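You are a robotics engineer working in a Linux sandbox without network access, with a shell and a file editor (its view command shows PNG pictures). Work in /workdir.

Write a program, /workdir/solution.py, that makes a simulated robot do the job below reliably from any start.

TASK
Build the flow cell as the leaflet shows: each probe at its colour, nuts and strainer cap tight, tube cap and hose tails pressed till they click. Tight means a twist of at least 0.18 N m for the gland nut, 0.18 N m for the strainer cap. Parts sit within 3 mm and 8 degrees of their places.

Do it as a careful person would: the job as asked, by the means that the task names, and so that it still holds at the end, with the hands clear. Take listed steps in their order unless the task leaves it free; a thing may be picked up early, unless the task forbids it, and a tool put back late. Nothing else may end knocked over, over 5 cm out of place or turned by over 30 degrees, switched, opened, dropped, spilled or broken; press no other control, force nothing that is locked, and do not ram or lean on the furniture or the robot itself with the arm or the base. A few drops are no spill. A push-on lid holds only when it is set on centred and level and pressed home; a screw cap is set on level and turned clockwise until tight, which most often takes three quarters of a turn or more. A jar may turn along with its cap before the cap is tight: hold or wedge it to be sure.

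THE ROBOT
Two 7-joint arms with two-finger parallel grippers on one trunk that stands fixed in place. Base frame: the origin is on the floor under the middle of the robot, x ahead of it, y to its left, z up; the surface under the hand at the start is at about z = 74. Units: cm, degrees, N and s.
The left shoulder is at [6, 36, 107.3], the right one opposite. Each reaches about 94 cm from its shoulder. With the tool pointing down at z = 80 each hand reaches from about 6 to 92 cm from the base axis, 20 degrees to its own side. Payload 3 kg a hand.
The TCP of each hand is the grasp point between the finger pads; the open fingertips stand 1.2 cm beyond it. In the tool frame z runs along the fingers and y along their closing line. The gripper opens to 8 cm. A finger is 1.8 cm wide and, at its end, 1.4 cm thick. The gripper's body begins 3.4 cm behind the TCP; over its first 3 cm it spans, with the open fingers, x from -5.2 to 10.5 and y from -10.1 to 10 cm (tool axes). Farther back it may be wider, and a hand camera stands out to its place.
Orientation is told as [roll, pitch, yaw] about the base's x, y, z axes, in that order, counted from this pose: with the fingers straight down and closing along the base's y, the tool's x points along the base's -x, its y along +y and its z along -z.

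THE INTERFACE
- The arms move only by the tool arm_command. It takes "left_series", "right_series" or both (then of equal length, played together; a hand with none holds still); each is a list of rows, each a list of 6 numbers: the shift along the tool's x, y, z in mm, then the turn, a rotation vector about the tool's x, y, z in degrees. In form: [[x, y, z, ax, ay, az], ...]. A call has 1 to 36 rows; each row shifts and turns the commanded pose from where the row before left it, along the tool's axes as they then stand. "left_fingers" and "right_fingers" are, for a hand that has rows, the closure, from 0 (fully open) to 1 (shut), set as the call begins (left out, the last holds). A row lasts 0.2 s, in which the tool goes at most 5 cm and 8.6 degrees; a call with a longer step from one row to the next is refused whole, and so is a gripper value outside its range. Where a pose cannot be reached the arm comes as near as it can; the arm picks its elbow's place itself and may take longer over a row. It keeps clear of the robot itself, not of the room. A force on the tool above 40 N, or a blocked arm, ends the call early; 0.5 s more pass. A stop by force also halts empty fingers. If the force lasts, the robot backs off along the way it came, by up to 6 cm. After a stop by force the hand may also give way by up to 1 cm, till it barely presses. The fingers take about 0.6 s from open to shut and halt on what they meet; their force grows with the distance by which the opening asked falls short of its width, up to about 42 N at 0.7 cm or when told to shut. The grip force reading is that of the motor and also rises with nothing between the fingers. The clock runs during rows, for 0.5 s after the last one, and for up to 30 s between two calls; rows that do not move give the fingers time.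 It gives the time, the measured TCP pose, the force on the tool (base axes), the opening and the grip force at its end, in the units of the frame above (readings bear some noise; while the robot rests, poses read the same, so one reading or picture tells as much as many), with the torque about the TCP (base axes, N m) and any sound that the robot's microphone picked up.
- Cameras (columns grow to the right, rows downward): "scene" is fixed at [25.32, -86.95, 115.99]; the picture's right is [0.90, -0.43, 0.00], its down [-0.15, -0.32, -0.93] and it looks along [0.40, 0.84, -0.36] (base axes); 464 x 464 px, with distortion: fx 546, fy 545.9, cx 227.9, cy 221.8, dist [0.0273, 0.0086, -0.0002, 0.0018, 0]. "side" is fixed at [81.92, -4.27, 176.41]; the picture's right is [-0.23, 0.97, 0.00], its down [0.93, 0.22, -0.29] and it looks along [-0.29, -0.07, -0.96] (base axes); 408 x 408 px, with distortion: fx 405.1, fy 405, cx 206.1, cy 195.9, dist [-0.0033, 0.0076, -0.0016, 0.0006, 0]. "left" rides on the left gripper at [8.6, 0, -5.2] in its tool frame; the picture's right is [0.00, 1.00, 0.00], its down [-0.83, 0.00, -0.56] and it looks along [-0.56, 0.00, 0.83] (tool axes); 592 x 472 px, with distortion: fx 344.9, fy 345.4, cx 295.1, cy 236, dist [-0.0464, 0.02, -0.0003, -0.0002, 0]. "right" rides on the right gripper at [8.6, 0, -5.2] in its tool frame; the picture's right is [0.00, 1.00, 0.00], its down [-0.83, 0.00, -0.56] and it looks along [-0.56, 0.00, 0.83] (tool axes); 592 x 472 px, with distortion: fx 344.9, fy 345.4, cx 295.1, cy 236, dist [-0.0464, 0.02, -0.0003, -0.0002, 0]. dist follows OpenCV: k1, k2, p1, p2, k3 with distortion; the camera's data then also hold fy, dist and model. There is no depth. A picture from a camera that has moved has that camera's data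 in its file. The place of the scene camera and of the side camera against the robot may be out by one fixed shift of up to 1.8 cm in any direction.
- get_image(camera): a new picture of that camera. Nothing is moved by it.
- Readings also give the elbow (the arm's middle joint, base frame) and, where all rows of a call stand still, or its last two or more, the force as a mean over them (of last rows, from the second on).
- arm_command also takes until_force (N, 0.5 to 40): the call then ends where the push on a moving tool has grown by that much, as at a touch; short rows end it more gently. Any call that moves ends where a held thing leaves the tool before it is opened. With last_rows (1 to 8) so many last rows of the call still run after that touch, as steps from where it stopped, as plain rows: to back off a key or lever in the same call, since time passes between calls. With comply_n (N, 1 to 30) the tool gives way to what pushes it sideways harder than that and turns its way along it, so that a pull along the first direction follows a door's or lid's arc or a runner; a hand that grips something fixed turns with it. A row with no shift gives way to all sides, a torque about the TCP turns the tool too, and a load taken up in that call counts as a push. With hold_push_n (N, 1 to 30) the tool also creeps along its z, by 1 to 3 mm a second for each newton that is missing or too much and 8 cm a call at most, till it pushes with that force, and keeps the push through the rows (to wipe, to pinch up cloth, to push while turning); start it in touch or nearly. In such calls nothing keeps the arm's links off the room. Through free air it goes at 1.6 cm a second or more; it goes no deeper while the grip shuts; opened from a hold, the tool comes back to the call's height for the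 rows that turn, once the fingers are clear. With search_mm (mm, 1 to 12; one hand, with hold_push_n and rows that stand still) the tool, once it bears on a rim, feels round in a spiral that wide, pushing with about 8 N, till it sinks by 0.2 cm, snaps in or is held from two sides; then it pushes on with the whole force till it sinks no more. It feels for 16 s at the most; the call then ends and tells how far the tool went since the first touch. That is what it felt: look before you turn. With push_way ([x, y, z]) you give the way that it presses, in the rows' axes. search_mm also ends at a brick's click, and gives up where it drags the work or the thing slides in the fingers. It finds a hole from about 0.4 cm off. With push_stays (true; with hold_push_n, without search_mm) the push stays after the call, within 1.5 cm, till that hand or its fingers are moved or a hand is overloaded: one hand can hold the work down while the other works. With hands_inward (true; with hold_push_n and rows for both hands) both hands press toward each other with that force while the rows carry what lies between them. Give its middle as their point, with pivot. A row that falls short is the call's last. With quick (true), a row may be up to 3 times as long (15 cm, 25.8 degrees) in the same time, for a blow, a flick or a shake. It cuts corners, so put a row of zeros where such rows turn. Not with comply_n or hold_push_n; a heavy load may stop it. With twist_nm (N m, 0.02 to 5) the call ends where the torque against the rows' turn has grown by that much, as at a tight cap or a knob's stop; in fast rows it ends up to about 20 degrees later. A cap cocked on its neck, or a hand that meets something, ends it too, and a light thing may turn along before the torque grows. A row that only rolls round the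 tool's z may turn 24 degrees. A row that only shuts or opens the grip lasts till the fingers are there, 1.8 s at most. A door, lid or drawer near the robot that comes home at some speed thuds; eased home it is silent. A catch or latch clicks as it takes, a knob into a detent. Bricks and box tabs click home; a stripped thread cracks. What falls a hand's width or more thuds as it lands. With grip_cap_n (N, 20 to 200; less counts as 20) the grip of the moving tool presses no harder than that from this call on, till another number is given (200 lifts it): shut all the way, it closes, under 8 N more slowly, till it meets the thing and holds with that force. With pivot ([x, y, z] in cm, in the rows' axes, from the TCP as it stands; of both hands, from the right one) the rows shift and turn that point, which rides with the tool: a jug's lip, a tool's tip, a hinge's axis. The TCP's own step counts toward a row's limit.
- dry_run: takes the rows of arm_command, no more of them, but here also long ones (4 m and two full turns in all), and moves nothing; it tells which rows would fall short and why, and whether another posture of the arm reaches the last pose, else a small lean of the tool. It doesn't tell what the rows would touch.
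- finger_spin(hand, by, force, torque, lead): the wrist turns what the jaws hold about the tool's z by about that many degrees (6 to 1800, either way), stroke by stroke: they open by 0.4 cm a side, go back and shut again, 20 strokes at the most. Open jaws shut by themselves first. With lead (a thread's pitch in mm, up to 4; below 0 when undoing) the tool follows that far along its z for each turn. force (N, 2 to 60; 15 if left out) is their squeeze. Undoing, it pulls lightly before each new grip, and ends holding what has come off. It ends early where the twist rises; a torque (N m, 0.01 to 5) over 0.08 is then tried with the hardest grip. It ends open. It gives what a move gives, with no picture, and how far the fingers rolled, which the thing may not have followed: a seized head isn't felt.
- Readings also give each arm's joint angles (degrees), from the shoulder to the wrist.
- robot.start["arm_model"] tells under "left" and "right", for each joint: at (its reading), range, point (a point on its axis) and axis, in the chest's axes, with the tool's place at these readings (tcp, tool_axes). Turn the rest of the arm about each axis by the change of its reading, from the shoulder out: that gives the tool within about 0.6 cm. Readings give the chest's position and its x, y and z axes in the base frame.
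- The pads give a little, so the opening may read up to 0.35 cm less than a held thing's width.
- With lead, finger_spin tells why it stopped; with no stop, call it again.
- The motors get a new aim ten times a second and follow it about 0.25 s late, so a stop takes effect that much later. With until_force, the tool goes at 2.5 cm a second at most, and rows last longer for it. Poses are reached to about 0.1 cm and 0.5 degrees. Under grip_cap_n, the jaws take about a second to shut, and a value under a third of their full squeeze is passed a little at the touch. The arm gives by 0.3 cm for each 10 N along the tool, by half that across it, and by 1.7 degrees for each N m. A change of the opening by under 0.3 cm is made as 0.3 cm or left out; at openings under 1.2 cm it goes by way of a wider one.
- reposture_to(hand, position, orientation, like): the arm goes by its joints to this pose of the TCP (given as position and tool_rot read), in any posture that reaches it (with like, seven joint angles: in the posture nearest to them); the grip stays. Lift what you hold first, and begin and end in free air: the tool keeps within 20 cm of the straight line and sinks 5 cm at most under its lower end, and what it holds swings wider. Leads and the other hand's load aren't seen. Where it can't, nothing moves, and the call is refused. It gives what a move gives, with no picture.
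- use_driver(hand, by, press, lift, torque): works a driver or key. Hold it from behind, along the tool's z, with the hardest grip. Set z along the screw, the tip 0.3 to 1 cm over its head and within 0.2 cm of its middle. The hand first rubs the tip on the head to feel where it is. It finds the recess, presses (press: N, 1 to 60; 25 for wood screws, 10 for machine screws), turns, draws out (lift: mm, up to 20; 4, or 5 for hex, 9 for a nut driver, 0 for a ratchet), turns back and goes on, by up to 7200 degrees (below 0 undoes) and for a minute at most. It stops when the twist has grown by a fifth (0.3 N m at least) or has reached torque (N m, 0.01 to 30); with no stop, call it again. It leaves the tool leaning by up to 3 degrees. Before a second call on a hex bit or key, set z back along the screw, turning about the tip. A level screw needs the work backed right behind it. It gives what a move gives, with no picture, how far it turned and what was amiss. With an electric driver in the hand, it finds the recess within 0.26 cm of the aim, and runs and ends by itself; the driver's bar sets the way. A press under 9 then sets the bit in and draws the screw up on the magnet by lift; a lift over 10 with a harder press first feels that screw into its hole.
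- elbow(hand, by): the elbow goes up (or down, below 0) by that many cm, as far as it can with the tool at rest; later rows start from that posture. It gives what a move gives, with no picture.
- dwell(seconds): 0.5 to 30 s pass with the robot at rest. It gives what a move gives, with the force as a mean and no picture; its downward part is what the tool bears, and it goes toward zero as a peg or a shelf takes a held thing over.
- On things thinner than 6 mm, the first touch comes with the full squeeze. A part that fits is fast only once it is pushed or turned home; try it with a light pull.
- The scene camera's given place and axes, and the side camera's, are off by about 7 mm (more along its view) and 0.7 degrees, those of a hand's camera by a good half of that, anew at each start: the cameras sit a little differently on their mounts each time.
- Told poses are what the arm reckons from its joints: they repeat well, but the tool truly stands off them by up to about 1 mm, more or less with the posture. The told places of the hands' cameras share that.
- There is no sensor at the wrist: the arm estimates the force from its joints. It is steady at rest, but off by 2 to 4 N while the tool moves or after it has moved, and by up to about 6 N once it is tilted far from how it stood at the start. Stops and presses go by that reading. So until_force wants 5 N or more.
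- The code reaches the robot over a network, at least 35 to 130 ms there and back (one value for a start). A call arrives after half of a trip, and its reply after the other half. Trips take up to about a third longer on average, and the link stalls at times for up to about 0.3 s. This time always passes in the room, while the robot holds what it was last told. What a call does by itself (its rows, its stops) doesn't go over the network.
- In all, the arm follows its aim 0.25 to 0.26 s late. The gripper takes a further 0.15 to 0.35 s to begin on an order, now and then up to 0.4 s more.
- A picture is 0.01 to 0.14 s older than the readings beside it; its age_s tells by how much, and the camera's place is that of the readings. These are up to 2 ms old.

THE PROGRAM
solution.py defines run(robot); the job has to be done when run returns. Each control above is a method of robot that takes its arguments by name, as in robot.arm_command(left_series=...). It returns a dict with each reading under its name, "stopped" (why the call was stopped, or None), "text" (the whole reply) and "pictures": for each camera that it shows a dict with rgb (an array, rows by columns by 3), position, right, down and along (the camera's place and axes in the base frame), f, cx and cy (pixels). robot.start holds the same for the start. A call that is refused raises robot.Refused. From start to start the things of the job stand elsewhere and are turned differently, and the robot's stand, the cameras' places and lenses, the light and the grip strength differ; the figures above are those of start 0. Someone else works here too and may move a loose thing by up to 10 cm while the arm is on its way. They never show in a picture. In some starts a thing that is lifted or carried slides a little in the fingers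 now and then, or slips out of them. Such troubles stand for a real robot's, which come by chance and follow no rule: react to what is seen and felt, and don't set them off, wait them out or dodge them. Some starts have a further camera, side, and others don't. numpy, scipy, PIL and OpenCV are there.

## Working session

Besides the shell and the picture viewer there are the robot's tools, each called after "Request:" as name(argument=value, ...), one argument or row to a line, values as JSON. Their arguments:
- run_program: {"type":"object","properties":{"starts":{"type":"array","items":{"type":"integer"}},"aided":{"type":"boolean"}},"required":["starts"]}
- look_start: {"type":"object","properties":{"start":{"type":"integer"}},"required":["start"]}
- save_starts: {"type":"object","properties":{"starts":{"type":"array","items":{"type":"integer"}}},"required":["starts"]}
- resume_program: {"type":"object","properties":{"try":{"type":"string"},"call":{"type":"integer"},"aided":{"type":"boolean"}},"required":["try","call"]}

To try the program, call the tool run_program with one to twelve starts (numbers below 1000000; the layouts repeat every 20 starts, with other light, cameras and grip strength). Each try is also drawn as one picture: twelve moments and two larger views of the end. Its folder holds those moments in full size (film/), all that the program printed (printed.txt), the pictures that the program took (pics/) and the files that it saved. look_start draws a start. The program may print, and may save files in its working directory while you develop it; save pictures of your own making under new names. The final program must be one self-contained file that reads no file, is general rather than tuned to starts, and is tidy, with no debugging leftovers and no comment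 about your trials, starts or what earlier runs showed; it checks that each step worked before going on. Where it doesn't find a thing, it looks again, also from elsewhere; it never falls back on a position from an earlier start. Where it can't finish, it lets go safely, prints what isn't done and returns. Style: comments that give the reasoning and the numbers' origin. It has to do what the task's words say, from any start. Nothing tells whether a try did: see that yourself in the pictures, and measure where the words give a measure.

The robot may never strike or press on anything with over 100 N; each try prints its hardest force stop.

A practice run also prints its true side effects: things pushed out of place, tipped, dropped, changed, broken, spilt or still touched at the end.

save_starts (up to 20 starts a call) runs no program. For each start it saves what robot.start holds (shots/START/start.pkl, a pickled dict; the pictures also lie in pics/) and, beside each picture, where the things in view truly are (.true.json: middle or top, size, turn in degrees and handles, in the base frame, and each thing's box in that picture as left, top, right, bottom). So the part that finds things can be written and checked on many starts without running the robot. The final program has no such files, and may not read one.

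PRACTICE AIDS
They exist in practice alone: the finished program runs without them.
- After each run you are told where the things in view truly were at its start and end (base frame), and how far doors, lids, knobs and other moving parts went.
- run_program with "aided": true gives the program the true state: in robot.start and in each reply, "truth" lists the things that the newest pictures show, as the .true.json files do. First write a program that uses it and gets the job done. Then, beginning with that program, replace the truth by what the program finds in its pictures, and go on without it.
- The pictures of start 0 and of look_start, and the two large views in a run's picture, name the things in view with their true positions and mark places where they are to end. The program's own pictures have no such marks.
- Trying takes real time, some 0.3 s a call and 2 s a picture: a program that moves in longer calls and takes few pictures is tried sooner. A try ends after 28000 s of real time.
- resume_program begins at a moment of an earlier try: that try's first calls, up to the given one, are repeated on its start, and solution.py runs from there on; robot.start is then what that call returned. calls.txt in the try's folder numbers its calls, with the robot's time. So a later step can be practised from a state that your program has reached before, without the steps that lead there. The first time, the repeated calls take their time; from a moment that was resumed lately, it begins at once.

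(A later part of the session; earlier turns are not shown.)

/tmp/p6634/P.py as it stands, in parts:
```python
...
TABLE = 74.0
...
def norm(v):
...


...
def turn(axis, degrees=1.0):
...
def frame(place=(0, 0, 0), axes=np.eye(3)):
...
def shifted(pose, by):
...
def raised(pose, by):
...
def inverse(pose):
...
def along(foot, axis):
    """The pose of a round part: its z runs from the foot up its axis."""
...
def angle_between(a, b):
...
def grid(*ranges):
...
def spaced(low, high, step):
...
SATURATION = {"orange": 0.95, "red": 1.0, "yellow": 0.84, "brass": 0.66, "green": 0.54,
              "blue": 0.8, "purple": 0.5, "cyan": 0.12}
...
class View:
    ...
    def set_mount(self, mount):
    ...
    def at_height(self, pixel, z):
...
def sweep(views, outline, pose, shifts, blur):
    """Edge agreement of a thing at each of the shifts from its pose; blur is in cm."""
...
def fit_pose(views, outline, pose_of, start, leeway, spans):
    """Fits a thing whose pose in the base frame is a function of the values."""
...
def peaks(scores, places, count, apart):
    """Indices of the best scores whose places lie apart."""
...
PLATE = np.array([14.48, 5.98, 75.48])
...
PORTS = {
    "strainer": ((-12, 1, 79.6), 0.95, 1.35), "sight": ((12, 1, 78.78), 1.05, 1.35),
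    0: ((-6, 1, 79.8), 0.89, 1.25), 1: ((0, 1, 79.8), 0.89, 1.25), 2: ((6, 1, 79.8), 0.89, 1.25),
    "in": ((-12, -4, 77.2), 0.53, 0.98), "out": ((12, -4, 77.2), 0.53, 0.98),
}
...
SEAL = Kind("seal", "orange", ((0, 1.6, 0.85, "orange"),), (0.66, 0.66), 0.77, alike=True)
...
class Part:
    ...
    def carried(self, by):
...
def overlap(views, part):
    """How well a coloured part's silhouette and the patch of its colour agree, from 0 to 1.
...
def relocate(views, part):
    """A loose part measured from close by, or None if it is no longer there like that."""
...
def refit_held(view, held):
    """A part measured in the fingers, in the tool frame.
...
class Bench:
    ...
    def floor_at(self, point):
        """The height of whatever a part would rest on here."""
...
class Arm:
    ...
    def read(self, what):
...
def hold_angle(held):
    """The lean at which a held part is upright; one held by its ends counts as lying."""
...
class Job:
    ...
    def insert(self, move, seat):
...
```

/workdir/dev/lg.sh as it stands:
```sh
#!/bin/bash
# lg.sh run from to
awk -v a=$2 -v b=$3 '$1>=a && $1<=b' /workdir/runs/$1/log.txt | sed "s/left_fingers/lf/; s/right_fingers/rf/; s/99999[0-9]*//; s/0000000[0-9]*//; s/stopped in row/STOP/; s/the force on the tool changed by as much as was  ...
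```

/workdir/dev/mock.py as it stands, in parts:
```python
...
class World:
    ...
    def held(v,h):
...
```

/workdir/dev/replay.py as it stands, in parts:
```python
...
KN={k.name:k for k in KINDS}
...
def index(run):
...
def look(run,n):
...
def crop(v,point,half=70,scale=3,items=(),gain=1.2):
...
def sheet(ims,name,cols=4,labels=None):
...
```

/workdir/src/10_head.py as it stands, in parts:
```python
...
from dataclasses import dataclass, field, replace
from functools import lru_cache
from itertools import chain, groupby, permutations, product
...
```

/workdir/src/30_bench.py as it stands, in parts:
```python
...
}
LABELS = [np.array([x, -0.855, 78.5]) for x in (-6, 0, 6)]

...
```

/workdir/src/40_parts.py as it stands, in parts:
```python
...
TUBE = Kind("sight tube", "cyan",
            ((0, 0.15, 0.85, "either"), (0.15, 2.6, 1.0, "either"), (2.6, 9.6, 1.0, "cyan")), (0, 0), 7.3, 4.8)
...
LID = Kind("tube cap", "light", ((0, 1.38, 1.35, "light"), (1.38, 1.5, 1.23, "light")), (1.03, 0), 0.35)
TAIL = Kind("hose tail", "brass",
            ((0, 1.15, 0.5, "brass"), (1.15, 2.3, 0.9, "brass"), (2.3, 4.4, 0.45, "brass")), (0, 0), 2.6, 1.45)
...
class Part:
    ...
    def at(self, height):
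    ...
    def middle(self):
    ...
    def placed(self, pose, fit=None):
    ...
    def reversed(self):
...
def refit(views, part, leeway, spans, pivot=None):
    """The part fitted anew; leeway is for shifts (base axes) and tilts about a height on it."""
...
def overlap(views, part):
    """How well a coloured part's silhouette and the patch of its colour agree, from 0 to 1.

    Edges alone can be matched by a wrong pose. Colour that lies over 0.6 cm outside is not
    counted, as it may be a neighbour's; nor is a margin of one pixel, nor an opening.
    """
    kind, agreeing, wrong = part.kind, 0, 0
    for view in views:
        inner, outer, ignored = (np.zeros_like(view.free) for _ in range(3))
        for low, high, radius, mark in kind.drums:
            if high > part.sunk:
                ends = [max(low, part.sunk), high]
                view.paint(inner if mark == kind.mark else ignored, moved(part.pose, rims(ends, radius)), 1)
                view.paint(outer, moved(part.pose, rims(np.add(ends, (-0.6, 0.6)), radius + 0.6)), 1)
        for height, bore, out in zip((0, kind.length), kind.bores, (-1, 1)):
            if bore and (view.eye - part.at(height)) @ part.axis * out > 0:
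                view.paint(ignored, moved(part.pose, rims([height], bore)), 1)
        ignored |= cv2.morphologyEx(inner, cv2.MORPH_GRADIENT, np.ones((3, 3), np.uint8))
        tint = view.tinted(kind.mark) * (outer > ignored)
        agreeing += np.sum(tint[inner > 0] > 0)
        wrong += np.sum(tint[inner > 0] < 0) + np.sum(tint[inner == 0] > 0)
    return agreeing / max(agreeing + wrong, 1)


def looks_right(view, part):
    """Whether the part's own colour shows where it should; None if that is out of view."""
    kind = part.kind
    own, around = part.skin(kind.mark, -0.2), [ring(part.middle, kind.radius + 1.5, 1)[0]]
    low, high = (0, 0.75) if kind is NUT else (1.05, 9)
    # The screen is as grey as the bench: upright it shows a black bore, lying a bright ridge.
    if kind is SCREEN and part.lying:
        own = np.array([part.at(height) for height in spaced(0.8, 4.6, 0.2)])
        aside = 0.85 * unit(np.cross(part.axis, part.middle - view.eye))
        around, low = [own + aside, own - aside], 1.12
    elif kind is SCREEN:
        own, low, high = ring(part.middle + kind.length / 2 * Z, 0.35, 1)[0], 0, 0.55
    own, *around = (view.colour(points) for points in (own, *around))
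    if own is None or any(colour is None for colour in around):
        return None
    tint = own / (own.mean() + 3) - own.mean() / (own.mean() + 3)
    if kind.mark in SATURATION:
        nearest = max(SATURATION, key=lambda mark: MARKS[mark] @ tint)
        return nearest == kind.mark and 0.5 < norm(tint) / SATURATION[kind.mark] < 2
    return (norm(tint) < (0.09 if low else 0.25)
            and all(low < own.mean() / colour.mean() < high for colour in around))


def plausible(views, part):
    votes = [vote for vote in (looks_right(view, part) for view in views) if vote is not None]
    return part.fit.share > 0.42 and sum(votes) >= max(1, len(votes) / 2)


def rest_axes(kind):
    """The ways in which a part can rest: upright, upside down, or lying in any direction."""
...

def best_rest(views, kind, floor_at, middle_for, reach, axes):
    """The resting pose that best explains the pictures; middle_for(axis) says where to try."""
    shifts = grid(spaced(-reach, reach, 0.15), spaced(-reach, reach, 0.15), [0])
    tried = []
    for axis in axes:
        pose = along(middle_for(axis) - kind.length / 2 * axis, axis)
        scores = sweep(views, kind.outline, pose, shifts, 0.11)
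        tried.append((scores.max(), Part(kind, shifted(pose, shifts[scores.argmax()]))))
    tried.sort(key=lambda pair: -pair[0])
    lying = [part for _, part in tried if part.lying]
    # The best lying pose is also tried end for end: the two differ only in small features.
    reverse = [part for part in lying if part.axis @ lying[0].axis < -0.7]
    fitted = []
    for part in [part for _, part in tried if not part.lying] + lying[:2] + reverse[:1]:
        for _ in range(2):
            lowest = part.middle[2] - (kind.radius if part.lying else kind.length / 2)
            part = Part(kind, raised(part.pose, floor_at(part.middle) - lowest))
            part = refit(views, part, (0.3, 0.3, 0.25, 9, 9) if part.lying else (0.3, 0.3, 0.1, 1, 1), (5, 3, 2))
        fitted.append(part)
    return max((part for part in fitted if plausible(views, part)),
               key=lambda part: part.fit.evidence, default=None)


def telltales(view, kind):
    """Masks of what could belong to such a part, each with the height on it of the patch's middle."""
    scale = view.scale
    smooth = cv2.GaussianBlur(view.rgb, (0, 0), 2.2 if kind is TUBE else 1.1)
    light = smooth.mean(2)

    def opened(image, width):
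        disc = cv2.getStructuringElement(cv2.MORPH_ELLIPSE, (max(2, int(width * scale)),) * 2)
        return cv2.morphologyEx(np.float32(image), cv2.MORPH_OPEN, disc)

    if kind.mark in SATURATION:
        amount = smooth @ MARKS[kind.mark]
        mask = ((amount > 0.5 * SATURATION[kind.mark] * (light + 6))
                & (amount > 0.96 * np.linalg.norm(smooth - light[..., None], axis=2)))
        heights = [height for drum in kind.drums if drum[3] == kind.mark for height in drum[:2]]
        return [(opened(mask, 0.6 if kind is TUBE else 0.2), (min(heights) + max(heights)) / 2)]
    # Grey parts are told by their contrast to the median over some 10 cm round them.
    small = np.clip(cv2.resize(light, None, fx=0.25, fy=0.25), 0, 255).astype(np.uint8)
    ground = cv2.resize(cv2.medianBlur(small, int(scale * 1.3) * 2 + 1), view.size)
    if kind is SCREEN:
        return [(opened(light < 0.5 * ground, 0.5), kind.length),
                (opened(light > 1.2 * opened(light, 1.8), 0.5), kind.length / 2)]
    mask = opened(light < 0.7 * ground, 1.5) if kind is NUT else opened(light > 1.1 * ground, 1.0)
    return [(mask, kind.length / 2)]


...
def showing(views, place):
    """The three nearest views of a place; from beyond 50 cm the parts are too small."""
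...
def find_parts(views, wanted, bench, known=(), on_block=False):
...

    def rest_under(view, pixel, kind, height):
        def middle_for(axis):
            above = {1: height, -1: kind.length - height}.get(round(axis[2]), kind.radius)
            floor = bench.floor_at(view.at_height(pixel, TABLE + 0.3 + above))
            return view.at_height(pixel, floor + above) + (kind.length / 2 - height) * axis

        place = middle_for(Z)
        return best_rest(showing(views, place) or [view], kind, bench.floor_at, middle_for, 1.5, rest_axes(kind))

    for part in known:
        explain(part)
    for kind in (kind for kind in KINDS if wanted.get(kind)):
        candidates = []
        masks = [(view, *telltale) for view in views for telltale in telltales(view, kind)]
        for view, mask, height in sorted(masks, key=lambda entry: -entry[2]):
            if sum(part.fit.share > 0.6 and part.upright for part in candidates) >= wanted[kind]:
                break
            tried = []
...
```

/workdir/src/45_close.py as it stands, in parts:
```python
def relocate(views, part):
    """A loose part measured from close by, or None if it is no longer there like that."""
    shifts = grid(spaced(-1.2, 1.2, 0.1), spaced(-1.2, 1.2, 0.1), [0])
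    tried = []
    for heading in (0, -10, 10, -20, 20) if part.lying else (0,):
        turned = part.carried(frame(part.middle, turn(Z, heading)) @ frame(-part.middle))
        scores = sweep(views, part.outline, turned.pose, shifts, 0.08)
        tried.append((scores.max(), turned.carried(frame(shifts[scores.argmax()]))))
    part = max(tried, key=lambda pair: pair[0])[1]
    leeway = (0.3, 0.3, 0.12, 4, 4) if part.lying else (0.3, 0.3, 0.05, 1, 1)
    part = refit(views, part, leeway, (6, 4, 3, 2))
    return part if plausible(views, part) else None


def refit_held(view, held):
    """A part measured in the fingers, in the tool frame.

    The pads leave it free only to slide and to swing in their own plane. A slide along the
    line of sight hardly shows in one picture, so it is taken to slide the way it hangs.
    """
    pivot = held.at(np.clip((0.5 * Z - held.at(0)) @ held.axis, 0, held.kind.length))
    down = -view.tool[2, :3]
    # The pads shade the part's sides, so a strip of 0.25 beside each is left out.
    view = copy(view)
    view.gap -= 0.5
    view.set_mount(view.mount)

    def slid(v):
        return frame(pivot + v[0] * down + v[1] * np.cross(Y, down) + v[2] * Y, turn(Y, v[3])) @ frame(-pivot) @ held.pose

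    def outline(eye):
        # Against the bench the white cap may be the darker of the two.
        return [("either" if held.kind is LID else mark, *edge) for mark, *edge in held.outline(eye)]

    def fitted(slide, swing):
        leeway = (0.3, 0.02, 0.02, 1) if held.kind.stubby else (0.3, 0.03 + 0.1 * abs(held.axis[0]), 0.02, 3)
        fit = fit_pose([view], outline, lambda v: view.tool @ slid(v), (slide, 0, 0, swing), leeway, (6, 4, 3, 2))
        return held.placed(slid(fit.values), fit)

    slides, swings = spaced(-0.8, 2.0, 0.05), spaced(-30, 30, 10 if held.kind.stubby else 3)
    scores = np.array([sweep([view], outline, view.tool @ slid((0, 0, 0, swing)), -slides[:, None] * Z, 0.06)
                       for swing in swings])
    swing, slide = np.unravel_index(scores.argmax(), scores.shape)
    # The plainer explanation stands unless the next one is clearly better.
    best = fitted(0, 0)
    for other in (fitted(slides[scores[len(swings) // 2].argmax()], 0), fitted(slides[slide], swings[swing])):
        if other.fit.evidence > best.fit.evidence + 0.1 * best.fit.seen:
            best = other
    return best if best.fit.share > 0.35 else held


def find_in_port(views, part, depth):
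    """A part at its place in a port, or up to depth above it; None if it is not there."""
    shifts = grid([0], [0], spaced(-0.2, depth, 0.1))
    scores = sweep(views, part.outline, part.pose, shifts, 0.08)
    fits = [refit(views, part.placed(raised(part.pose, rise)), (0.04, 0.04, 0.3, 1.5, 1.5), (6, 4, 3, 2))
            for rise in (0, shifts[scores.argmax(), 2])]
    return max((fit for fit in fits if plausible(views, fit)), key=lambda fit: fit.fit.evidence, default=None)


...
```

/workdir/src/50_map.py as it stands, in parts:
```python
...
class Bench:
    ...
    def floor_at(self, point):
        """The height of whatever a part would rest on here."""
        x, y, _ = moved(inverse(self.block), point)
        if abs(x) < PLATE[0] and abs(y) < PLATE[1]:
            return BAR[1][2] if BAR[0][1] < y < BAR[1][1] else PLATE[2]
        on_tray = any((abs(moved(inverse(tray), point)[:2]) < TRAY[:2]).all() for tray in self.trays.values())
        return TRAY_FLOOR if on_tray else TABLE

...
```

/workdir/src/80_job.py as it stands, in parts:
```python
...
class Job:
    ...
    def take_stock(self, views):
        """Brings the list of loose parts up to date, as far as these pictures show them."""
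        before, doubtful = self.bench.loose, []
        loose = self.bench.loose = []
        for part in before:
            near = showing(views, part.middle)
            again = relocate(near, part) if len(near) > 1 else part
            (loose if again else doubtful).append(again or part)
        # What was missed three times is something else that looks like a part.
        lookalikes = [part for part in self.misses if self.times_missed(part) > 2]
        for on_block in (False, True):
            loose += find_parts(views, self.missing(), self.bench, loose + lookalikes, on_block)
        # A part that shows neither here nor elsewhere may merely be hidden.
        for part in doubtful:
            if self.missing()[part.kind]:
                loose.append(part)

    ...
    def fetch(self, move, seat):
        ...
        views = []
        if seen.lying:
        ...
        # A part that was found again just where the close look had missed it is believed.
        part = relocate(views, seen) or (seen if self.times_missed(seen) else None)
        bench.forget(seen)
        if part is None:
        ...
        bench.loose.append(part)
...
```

```bash
cd /workdir/dev; cat > t26.py <<'E'
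from replay import *
import re
ims=[];L=[]
for w in sys.argv[1:]:
    s,n=w.split(':'); n=int(n); R=glob.glob(f'/workdir/runs/*_start{s}')[-1].split('/')[-1]; v=look(R,n)
    for l in open(f'/workdir/runs/{R}/log.txt'):
        m=re.match(r'\s*(\d+).*= (refit_held|relocate|find_in_port) <(.*?) \[(.*?)\] ax\[(.*?)\]( sh\S+)?>',l)
        if m and int(m[1])==n: break
    k=KN[m[3]]; p=Part(k,along(np.array(m[4].split(),float),np.array(m[5].split(),float)))
    if m[2]=='refit_held': p=p.carried(v.tool)
    if m[2]=='find_in_port': p.sunk=[s.sunk for s in v.seats if s.kind.name.split()[-1]==k.name.split()[-1]][0]
    ims.append(crop(v,p.middle,75,2.5,[(p.outline,p.pose)])); L.append(f'{w} {m[2]} {overlap([v],p):.2f}' if k.mark in SATURATION else w)
sheet(ims,'a',4,L)
E
python3 t26.py 65:513 65:515 65:518 65:97 64:149 69:94 64:61 63:61 64:77 69:53 64:486 65:148 64:526 64:553 64:418 62:370
```

```text
(no output)
```

View /workdir/v/a.png

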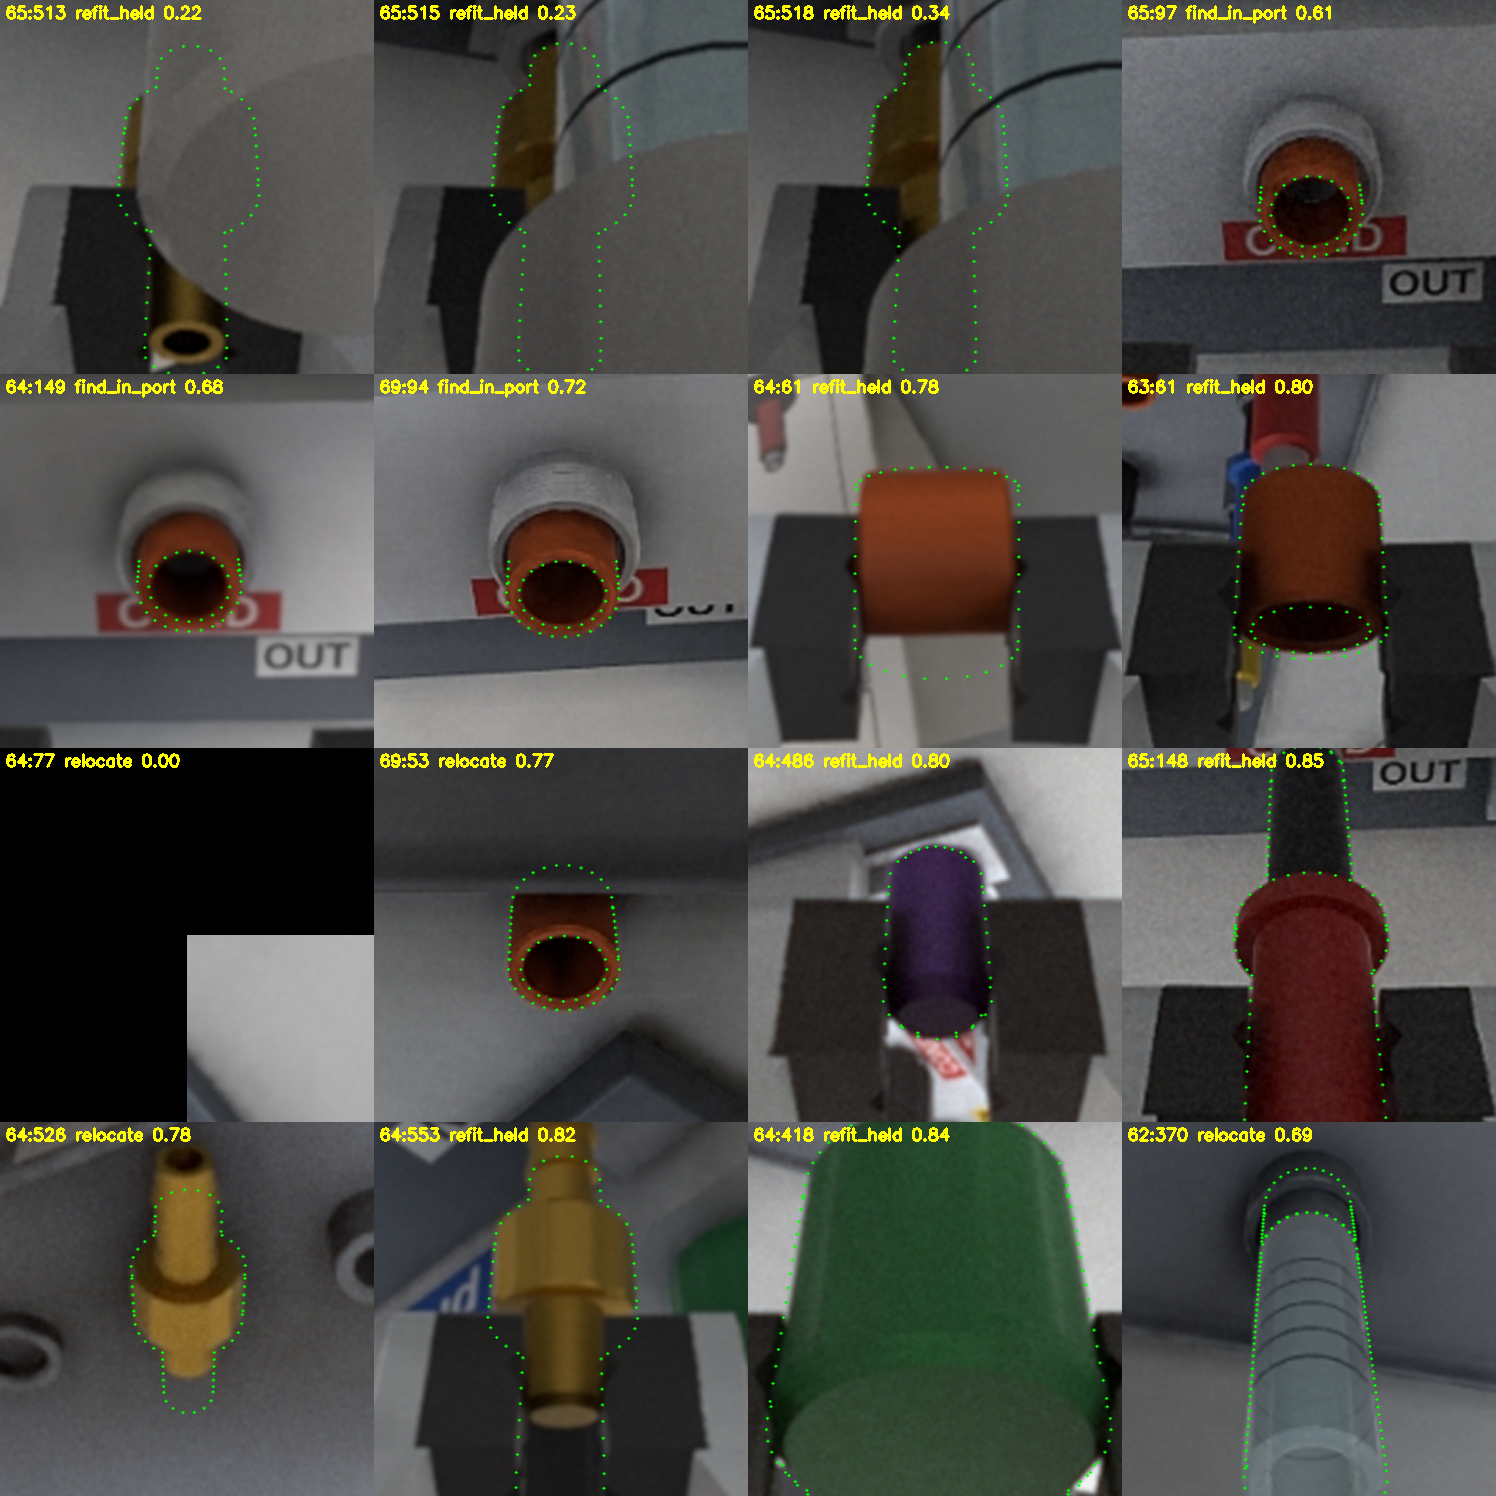

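```bash
cd /workdir/dev; ./lg.sh 011_start64 50 125 150 | grep -v "refit_block\| [lr] [0-9]* \[" | head -70; python3 - <<'E'
from replay import *
ims=[];L=[]
for n,p in ((52,None),(55,None),(61,None)):
    try: v=look('011_start64',n)
    except Exception as e: print(n,e); continue
    s=[q for q in v.bench.loose if q.kind is SEAL]; print(n,[(q.middle,q.axis) for q in s],[t for t in v.truth if 'seal' in t['name']])
E
```

```text
 52 127.4 look left [75.87 10.18 88.68]
 53 129.9 l 9 {lf: 0.6375} [75.34 8.08 88.59] [ 0.1 5.8 -10.4] F [0.5 0.5 0.5] T 0.05 g 2.96 0.0 
 54 131.3 l 4 {lf: 0.6375} [75.3 8.14 80.98] [ 0.1 5.8 -10.2] F [ 1.7 -0.1 1.6] T -0.05 g 2.96 0.1 
 55 131.3 look left [75.36 8.07 81. ]
 55 131.3 = relocate <seal [74.15 8.35 74.8 ] ax[ 0.86 -0.14 0.48] sh0.55>
 56 133.8 l 3 {lf: 0.6375} [75.5 8.17 79.35] [-0.1 7.1 -9.7] F [ 1.5 -1.4 1.1] T -0.08 g 2.96 0.0 
 57 136.0 l 8 {uf: 10} [75.54 8.11 76.22] [ 0.1 6.9 -9.6] F [-0.8 0.2 6.6] T 0.15 g 2.96 0.3 
 57 136.0 = lower 0.00
 58 137.6 l 1 {cap: 20, lf: 1.0} [75.41 8.14 75.88] [ 0.1 7. -9.6] F [-0.1 0. 0.8] T 0.08 g 1.6 19.5 
 61 140.6 look left [75.52 8.05 89.51]
 61 140.6 = refit_held <seal [1.38 0.01 0.92] ax[-0.81 0. -0.59] sh0.39>
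 61 140.6 >> put_down left
 64 148.9 l 13 {uf: 6} [47.79 -0.39 75.84] [ 0.2 -27. -105. ] F [ 1.4 -0.5 5.4] T -0.11 g 1.6 19.1 STOP 13 touch
 64 148.9 = lower 0.43
 65 150.1 l 1 {lf: 0.6375} [47.79 -0.39 75.84] [ 0.2 -27. -105. ] F [ 1.8 -1.4 4. ] T -0.11 g 2.88 0.0 
 66 151.3 >> fetch [1.1 left [48. 0. 75.97] [-60. 0.] gap2.9] the seal at probe port 2
 68 154.7 l 7 {lf: 0.6375} [48.04 0.06 88.47] [ 0.1 0. -59.7] F [0.9 0.9 1.4] T -0.25 g 2.88 0.2 
 69 156.1 l 4 {lf: 0.6375} [47.97 0.04 81. ] [ 0.1 -0.1 -59.9] F [ 2.1 -0.8 0. ] T -0.04 g 2.88 0.0 
 70 156.1 look left [48.03 -0.03 81.02]
 70 156.1 = relocate None
 70 156.1 !! fetch the seal is no longer where it was
 70 156.1 >> review [48. 0. 74.8]
 73 159.4 look left [48.23 0.53 94.94]
 75 162.7 look left [47.44 0.14 94.85]
 77 165.8 look left [47.7 -0.51 94.9 ]
 77 165.8 = relocate <strainer cap [ 62.41 -31.56 74.53] ax[-0.02 -0. 1. ] sh0.93>
 77 165.8 = find_parts <seal [47. -0.39 74.84] ax[ 0.96 -0.27 0.02] sh0.87>
 77 165.8 = find_parts 
 77 165.8 >> fetch [14.2 left [47.89 -0.64 75.63] [-15. 47.] gap2.9] the seal at probe port 2
 79 170.3 look left [49.05 1.25 88.66]
 80 173.2 l 10 {lf: 0.6375} [47.86 -0.58 88.83] [ -0.2 46.6 -15.3] F [ 0.3 -1.8 4. ] T 0.12 g 2.88 0.0 
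 81 174.5 l 4 {lf: 0.6375} [47.81 -0.63 80.61] [ -0.2 46.6 -15.3] F [-0.9 -2. 3. ] T -0.1 g 2.88 0.1 
 82 174.5 look left [47.88 -0.7 80.62]
 82 174.5 = relocate <seal [48.54 -0.81 74.91] ax[-0.96 0.26 -0.02] sh0.87>
 83 177.1 l 3 {lf: 0.6375} [47.84 -0.55 79.15] [ -0.1 47.1 -15.2] F [-0.5 -1.2 4. ] T 0.04 g 2.88 0.0 
 84 179.3 l 8 {uf: 10} [47.91 -0.55 75.66] [ -0.1 47. -15.2] F [-0.4 -1.1 3.5] T -0.08 g 2.88 0.1 
 84 179.3 = lower 0.00
 85 180.9 l 1 {cap: 20, lf: 1.0} [47.9 -0.55 75.65] [ -0.1 47.1 -15.2] F [-0.9 -0.9 3.5] T -0.08 g 1.64 20.7 
 88 183.9 look left [47.87 -0.57 89. ]
 88 183.9 = refit_held <seal [-0.89 -0. -0.02] ax[0.67 0. 0.75] sh0.95>
 88 183.9 >> put_down left
 91 192.7 l 13 {uf: 6} [48.2 0.65 75.52] [ 0.3 -26.8 -105.4] F [ 0.6 -0.2 1.9] T -0.04 g 1.64 20.4 STOP 13 touch
 91 192.7 = lower 0.38
 92 194.1 l 1 {lf: 0.6375} [48.13 0.56 75.52] [ 0.3 -26.8 -105.4] F [ 0.9 -0.5 2.2] T -0.03 g 2.92 0.1 
 93 195.3 >> fetch [1.3 left [48. 0. 75.97] [-105. 0.] gap2.9] the seal at probe port 2
 95 198.1 l 4 {lf: 0.6375} [48.02 0.05 88.41] [ -0.4 -0.1 -104.9] F [0.8 0.6 1.3] T 0.02 g 2.92 0.0 
 96 199.5 l 4 {lf: 0.6375} [48. 0.06 80.95] [ -0.2 -0.2 -105. ] F [ 1.3 -0.6 2. ] T -0.07 g 2.92 0.0 
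 97 199.5 look left [48.04 -0.01 80.96]
 97 199.5 = relocate <seal [48.09 0.06 73.99] ax[0. 0. 1.] sh0.82>
 98 200.8 l 3 {lf: 0.6375} [48.02 0.17 79.45] [ -0.1 0.2 -97. ] F [0.9 0.1 1.3] T -0.21 g 2.92 0.1 
 99 203.0 l 8 {uf: 10} [48.03 0.11 75.89] [ -0.1 0.2 -97.1] F [ 0.9 -0.3 1.1] T 0.02 g 2.92 0.1 
 99 203.0 = lower 0.00
 100 204.6 l 1 {cap: 20, lf: 1.0} [48.03 0.11 75.9 ] [ 0. 0.2 -97.1] F [ 1. -0.4 1.1] T 0.02 g 1.64 20.6 
 103 207.6 look left [48.02 0.07 89.15]
 103 207.6 = refit_held <seal [ 0.03 -0.01 1.87] ax[ 0.01 0. -1. ] sh0.55>
 103 207.6 >> insert [1.5 left [67.22 -6.04 81.11] [-60. 1.] gap2.9] the seal at probe port 2
 106 211.0 look left [67.29 -6.04 84.26]
 106 211.0 = refit_held <seal [ 0. -0.01 1.87] ax[ 0.02 0. -1. ] sh0.56>
 108 212.4 look left [67.26 -5.99 82.09]
 108 212.4 = refit_held <seal [ 0.01 -0.01 1.89] ax[ 0.02 0. -1. ] sh0.68>
 109 214.2 l 5 {uf: 8} [67.22 -6.01 81.06] [ 0.2 1.2 -59.7] F [0.3 0.7 2.4] T -0.04 g 1.64 19.6 
 109 214.2 = lower 0.00
 110 215.4 l 1 {lf: 0.6375} [67.22 -6.01 81.04] [ 0.2 1.2 -59.7] F [0.3 0.5 0.8] T -0.04 g 2.92 0.0 
 111 216.8 >> inspect the seal at probe port 2
 112 216.8 look left [67.25 -6.08 86.03]
 112 216.8 = find_in_port <seal [67.22 -6.02 79.07] ax[ 0.01 -0.02 1. ] sh0.82>
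 112 216.8 >> fetch [11.5 left [73.09 22.88 81.54] [-30. 0.] gap2.7] None
 114 221.5 l 8 {lf: 0.6625} [73.05 22.96 88.55] [ 0. 0. -30.1] F [ 0.5 -0.3 0.6] T -0.04 g 2.64 0.1 
 115 222.7 l 3 {lf: 0.6625} [73.03 23.05 86.52] [ 0.2 0.1 -30.2] F [0.6 0. 1.8] T -0.08 g 2.64 0.1 
 116 222.7 look left [73.08 22.95 86.54]
52 [(array([74.03, 26.15, 75.4 ]), array([-0.01,  0.01,  1.  ])), (array([74.76,  8.15, 75.25]), array([-0.85,  0.16, -0.5 ]))] [{'name': 'probe seal', 'centre': [67.1, 0.1, 79.9], 'size': [1.7, 1.7, 1.6], 'yaw': 103.0, 'tilt': 0, 'foot_top_z': [79.1, 80.7]}, {'name': 'probe seal', 'centre': [75.0, 8.3, 74.8], 'size': [1.7, 1.7, 1.6], 'yaw': 172.0, 'tilt': 90, 'foot_top_z': [73.8, 75.9]}, {'name': 'probe seal', 'centre': [74.0, 26.3, 75.3], 'size': [1.7, 1.7, 1.6], 'yaw': -172.0, 'tilt': 0, 'foot_top_z': [74.5, 76.1]}]
55 [(array([74.03, 26.15, 75.4 ]), array([-0.01,  0.01,  1.  ])), (array([74.76,  8.15, 75.25]), array([-0.85,  0.16, -0.5 ]))] [{'name': 'probe seal', 'centre': [67.1, 0.1, 79.9], 'size': [1.7, 1.7, 1.6], 'yaw': 103.0, 'tilt': 0, 'foot_top_z': [79.1, 80.7]}, {'name': 'probe seal', 'centre': [75.0, 8.3, 74.8], 'size': [1.7, 1.7, 1.6], 'yaw': 172.0, 'tilt': 90, 'foot_top_z': [73.8, 75.9]}, {'name': 'probe seal', 'centre': [74.0, 26.3, 75.3], 'size': [1.7, 1.7, 1.6], 'yaw': -172.0, 'tilt': 0, 'foot_top_z': [74.5, 76.1]}]
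61 [(array([74.03, 26.15, 75.4 ]), array([-0.01,  0.01,  1.  ]))] [{'name': 'probe seal', 'centre': [67.1, 0.1, 79.9], 'size': [1.7, 1.7, 1.6], 'yaw': 103.0, 'tilt': 0, 'foot_top_z': [79.1, 80.7]}, {'name': 'probe seal', 'centre': [75.0, 8.2, 88.6], 'size': [1.7, 1.7, 1.6], 'yaw': 165.0, 'tilt': 88, 'foot_top_z': [87.5, 89.6]}, {'name': 'probe seal', 'centre': [74.0, 26.3, 75.3], 'size': [1.7, 1.7, 1.6], 'yaw': -172.0, 'tilt': 0, 'foot_top_z': [74.5, 76.1]}]
```

```bash
cd /workdir; python3 - <<'E'
import sys; sys.path.insert(0,'dev'); from ed import sub
s=open('src/40_parts.py').read()
def between(a,b): 
    s=open('src/40_parts.py').read(); return s[s.index(a):s.index(b)]
sub(40,'''    kind, agreeing, wrong = part.kind, 0, 0
    for view in views:
''','''    kind, agreeing, wrong = part.kind, 0, 0
    if kind.mark not in SATURATION or kind is TUBE:
        return 1.0
    for view in views:
''')
sub(40,'''def looks_right(view, part):''','''def merit(views, part):
    """What speaks for a fitted pose, against other poses of the same part."""
    return part.fit.evidence - 2 * part.fit.seen * (1 - overlap(views, part))


def plainest(views, parts):
    """The first of these fitted poses, unless a later one is clearly better."""
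    best = parts[0]
    for other in parts[1:]:
        if merit(views, other) > merit(views, best) + 0.1 * best.fit.seen:
            best = other
    return best


def looks_right(view, part):''')
sub(40,"return part.fit.share > 0.42 and sum(votes) >= max(1, len(votes) / 2)",
       "return part.fit.share > 0.42 and sum(votes) >= max(1, len(votes) / 2) and overlap(views, part) > 0.5")
sub(40,between("    tried = []\n    for axis in axes:","def telltales"),'''    scores, tried = [], []
    for axis in rest_axes(kind):
        pose = along(middle_for(axis) - kind.length / 2 * axis, axis)
        swept = sweep(views, kind.outline, pose, shifts, 0.11)
        scores.append(swept.max())
        tried.append(Part(kind, shifted(pose, shifts[swept.argmax()])))
    # Lying poses that differ by over 40 degrees are tried, and the best also end for end.
    axes = np.array([part.axis for part in tried])
    scores = np.where(abs(axes[:, 2]) < 0.5, scores, -np.inf)
    lying = peaks(scores, axes, 3, 0.7) + peaks(np.where(axes @ axes[scores.argmax()] < -0.7, scores, -np.inf), axes, 1, 1)
    fitted = []
    for part in (part for k, part in enumerate(tried) if k in lying or not part.lying):
        for _ in range(2):
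            lowest = part.middle[2] - (kind.radius if part.lying else kind.length / 2)
            part = Part(kind, raised(part.pose, floor_at(part.middle) - lowest))
            part = refit(views, part, (0.3, 0.3, 0.25, 9, 9) if part.lying else (0.3, 0.3, 0.1, 1, 1), (5, 3, 2))
        fitted.append(part)
    return max((part for part in fitted if plausible(views, part)), key=lambda part: merit(views, part), default=None)


''')
sub(40,"def best_rest(views, kind, floor_at, middle_for, reach, axes):","def best_rest(views, kind, floor_at, middle_for, reach):")
sub(40,between("    def rest_under(view","    for part in known:"),'''    def rest_under(view, pixel, kind, height):
        def middle_for(axis, level):
            above = {1: height, -1: kind.length - height}.get(round(axis[2]), kind.radius)
            floor = level or bench.floor_at(view.at_height(pixel, TABLE + 0.3 + above))
            return view.at_height(pixel, floor + above) + (kind.length / 2 - height) * axis

        # On the block, the line of sight may meet any of its levels.
        levels = [level for level in BLOCK_LEVELS if on_block and any(
            abs(bench.floor_at(middle_for(axis, level)) - level) < 0.3 for axis in (X, -X, Y, -Y, Z))]
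        near = showing(views, middle_for(Z, None)) or [view]
        rests = (best_rest(near, kind, bench.floor_at, partial(middle_for, level=level), 1.5) for level in (None, *levels))
        return max(filter(None, rests), key=lambda part: merit(near, part), default=None)

''')
sub(10,"from functools import lru_cache","from functools import lru_cache, partial")
sub(30,'''LABELS = [''','''BLOCK_LEVELS = (PLATE[2], 77.2, 78.5, 79.8)     # on which a fallen part may come to lie
LABELS = [''')
sub(50,'''        if abs(x) < PLATE[0] and abs(y) < PLATE[1]:
''','''        for (*centre, top), _, outer in PORTS.values():
            if norm(np.subtract(centre, (x, y))) < outer + 0.4:
                return top
        if abs(x) < PLATE[0] and abs(y) < PLATE[1]:
''')
sub(40,between("def relocate(views, part):","def refit_held"),'''def relocate(views, part, floor_at):
    """A loose part measured from close by, or None if it is no longer there."""
    shifts = grid(spaced(-1.2, 1.2, 0.1), spaced(-1.2, 1.2, 0.1), [0])
    tried = []
    for heading in (0, -10, 10, -20, 20) if part.lying else (0,):
        turned = part.carried(frame(part.middle, turn(Z, heading)) @ frame(-part.middle))
        scores = sweep(views, part.outline, turned.pose, shifts, 0.08)
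        tried.append((scores.max(), turned.carried(frame(shifts[scores.argmax()]))))
    leeway = (0.3, 0.3, 0.12, 4, 4) if part.lying else (0.3, 0.3, 0.05, 1, 1)
    again = refit(views, max(tried, key=lambda pair: pair[0])[1], leeway, (6, 4, 3, 2))
    found = [again] if plausible(views, again) else []
    if part.lying or not found or overlap(views, again) < 0.9:
        # From afar, one way of lying is easily taken for another.
        def middle_for(axis):
            above = part.kind.length / 2 if abs(axis[2]) > 0.5 else part.kind.radius
            return np.append(part.middle[:2], floor_at(part.middle) + above)

        found += filter(None, [best_rest(views, part.kind, floor_at, middle_for, 1.5)])
    return plainest(views, found) if found else None


''')
sub(40,between("def refit_held","def find_in_port"),'''def refit_held(view, held):
    """A part measured in the fingers, in the tool frame; None if the picture does not show it there.

    The pads leave it free only to slide and to swing in their own plane. A slide along the
    line of sight hardly shows in one picture, so it is taken to slide the way it hangs.
    """
    kind, down = held.kind, -view.tool[2, :3]
    pivot = held.at(np.clip((0.5 * Z - held.at(0)) @ held.axis, 0, kind.length))
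    # The pads shade the part's sides, so a strip of 0.25 beside each is left out.
    view = copy(view)
    view.gap -= 0.5
    view.set_mount(view.mount)

    def slid(part, slide, across, aside, swing):
        shift = slide * down + across * np.cross(Y, down) + aside * Y
        return view.tool @ frame(pivot + shift, turn(Y, swing)) @ frame(-pivot) @ part.pose

    def outline(eye):
        # Against the bench the white cap may be the darker of the two.
        return [("either" if kind is LID else mark, *edge) for mark, *edge in held.outline(eye)]

    def fitted(part, slide, swing):
        leeway = (0.3, 0.02, 0.02, 1) if kind.stubby else (0.3, 0.03 + 0.1 * abs(held.axis[0]), 0.02, 3)
        fit = fit_pose([view], outline, lambda v: slid(part, *v), (slide, 0, 0, swing), leeway, (6, 4, 3, 2))
        return part.placed(slid(part, *fit.values), fit)

    # In order: as it was, slid, swung, and the other way round.
    slides, swings = spaced(-0.8, 2.0, 0.05), spaced(-45, 45, 15 if kind.stubby else 3)
    places, tried = grid(swings, slides), [fitted(held, 0, 0)]
    for part in (held, held.reversed()) if kind is TAIL else (held,):
        scores = np.hstack([sweep([view], outline, slid(part, 0, 0, 0, swing), -slides[:, None] * Z, 0.06)
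                            for swing in swings])
        likely = peaks(np.where(places[:, 0] == 0, scores, -np.inf), places, 2, 0.3)
        likely += peaks(scores, places * (0.03, 1), 4, 0.4)
        tried += [fitted(part, slide, swing) for swing, slide in places[likely]]
    best = plainest([view], tried)
    return best.carried(inverse(view.tool)) if best.fit.share > 0.35 and overlap([view], best) > 0.7 else None


''')
sub(40,'''    return max((fit for fit in fits if plausible(views, fit)), key=lambda fit: fit.fit.evidence, default=None)''',
'''    # A hose tail that has tipped over on its socket has much the same edges as one that stands in it.
    fits = [fit for fit in fits if plausible(views, fit) and (part.kind is not TAIL or overlap(views, fit) > 0.85)]
    return max(fits, key=lambda fit: merit(views, fit), default=None)''')
sub(80,"again = relocate(near, part) if len(near) > 1 else part","again = relocate(near, part, self.bench.floor_at) if len(near) > 1 else part")
sub(80,"part = relocate(views, seen) or","part = relocate(views, seen, bench.floor_at) or")
E
cat > dev/t27.py <<'E'
# re-run refit_held on all logged looks with a held part; compare with logged result and truth
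from replay import *
import re
for R in sys.argv[1:]:
    lines=open(f'/workdir/runs/{R}/log.txt').read().split('\n')
    for i,l in enumerate(lines):
        m=re.match(r'\s*(\d+).*= refit_held <(.*?) \[(.*?)\] ax\[(.*?)\]( sh\S+)?>',l)
        if not m: continue
        n=int(m[1]); k=KN[m[2]]
        try: v=look(R,n)
        except (FileNotFoundError,AssertionError): continue
        old=Part(k,along(np.array(m[3].split(),float),np.array(m[4].split(),float)))
        t0=time.time(); h=refit_held(v,v.held); dt=time.time()-t0
        if h is None: print(R[-2:],n,k.name,'NONE old',m[5]); continue
        a=angle_between(h.axis,old.axis); a=min(a,180-a) if k.alike else a
        if norm(h.middle-old.middle)>.08 or a>2.5:
            print(R[-2:],n,k.name,'prior',v.held.middle,round(hold_angle(v.held)),'old',old.middle,round(hold_angle(old)),m[5],'new',h.middle,round(hold_angle(h)),f'sh{h.fit.share:.2f} ov{overlap([v],h.carried(v.tool)):.2f} {dt:.1f}s',flush=True)
E
cd dev; (python3 t27.py 011_start6{2,3,5} > /tmp/a1 2>&1 & python3 t27.py 011_start6{4,7,9} > /tmp/a2 2>&1; wait); cat /tmp/a1 /tmp/a2
```

```text
67 507 hose tail prior [-0.73  0.    0.54] -102 old [-0.74  0.    0.56] -102  sh0.66 new [-0.6   0.    1.16] -129 sh0.72 ov0.74 0.1sTraceback (most recent call last):
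  File "<stdin>", line 74, in <module>
  File "<stdin>", line 4, in between
ValueError: substring not found
```

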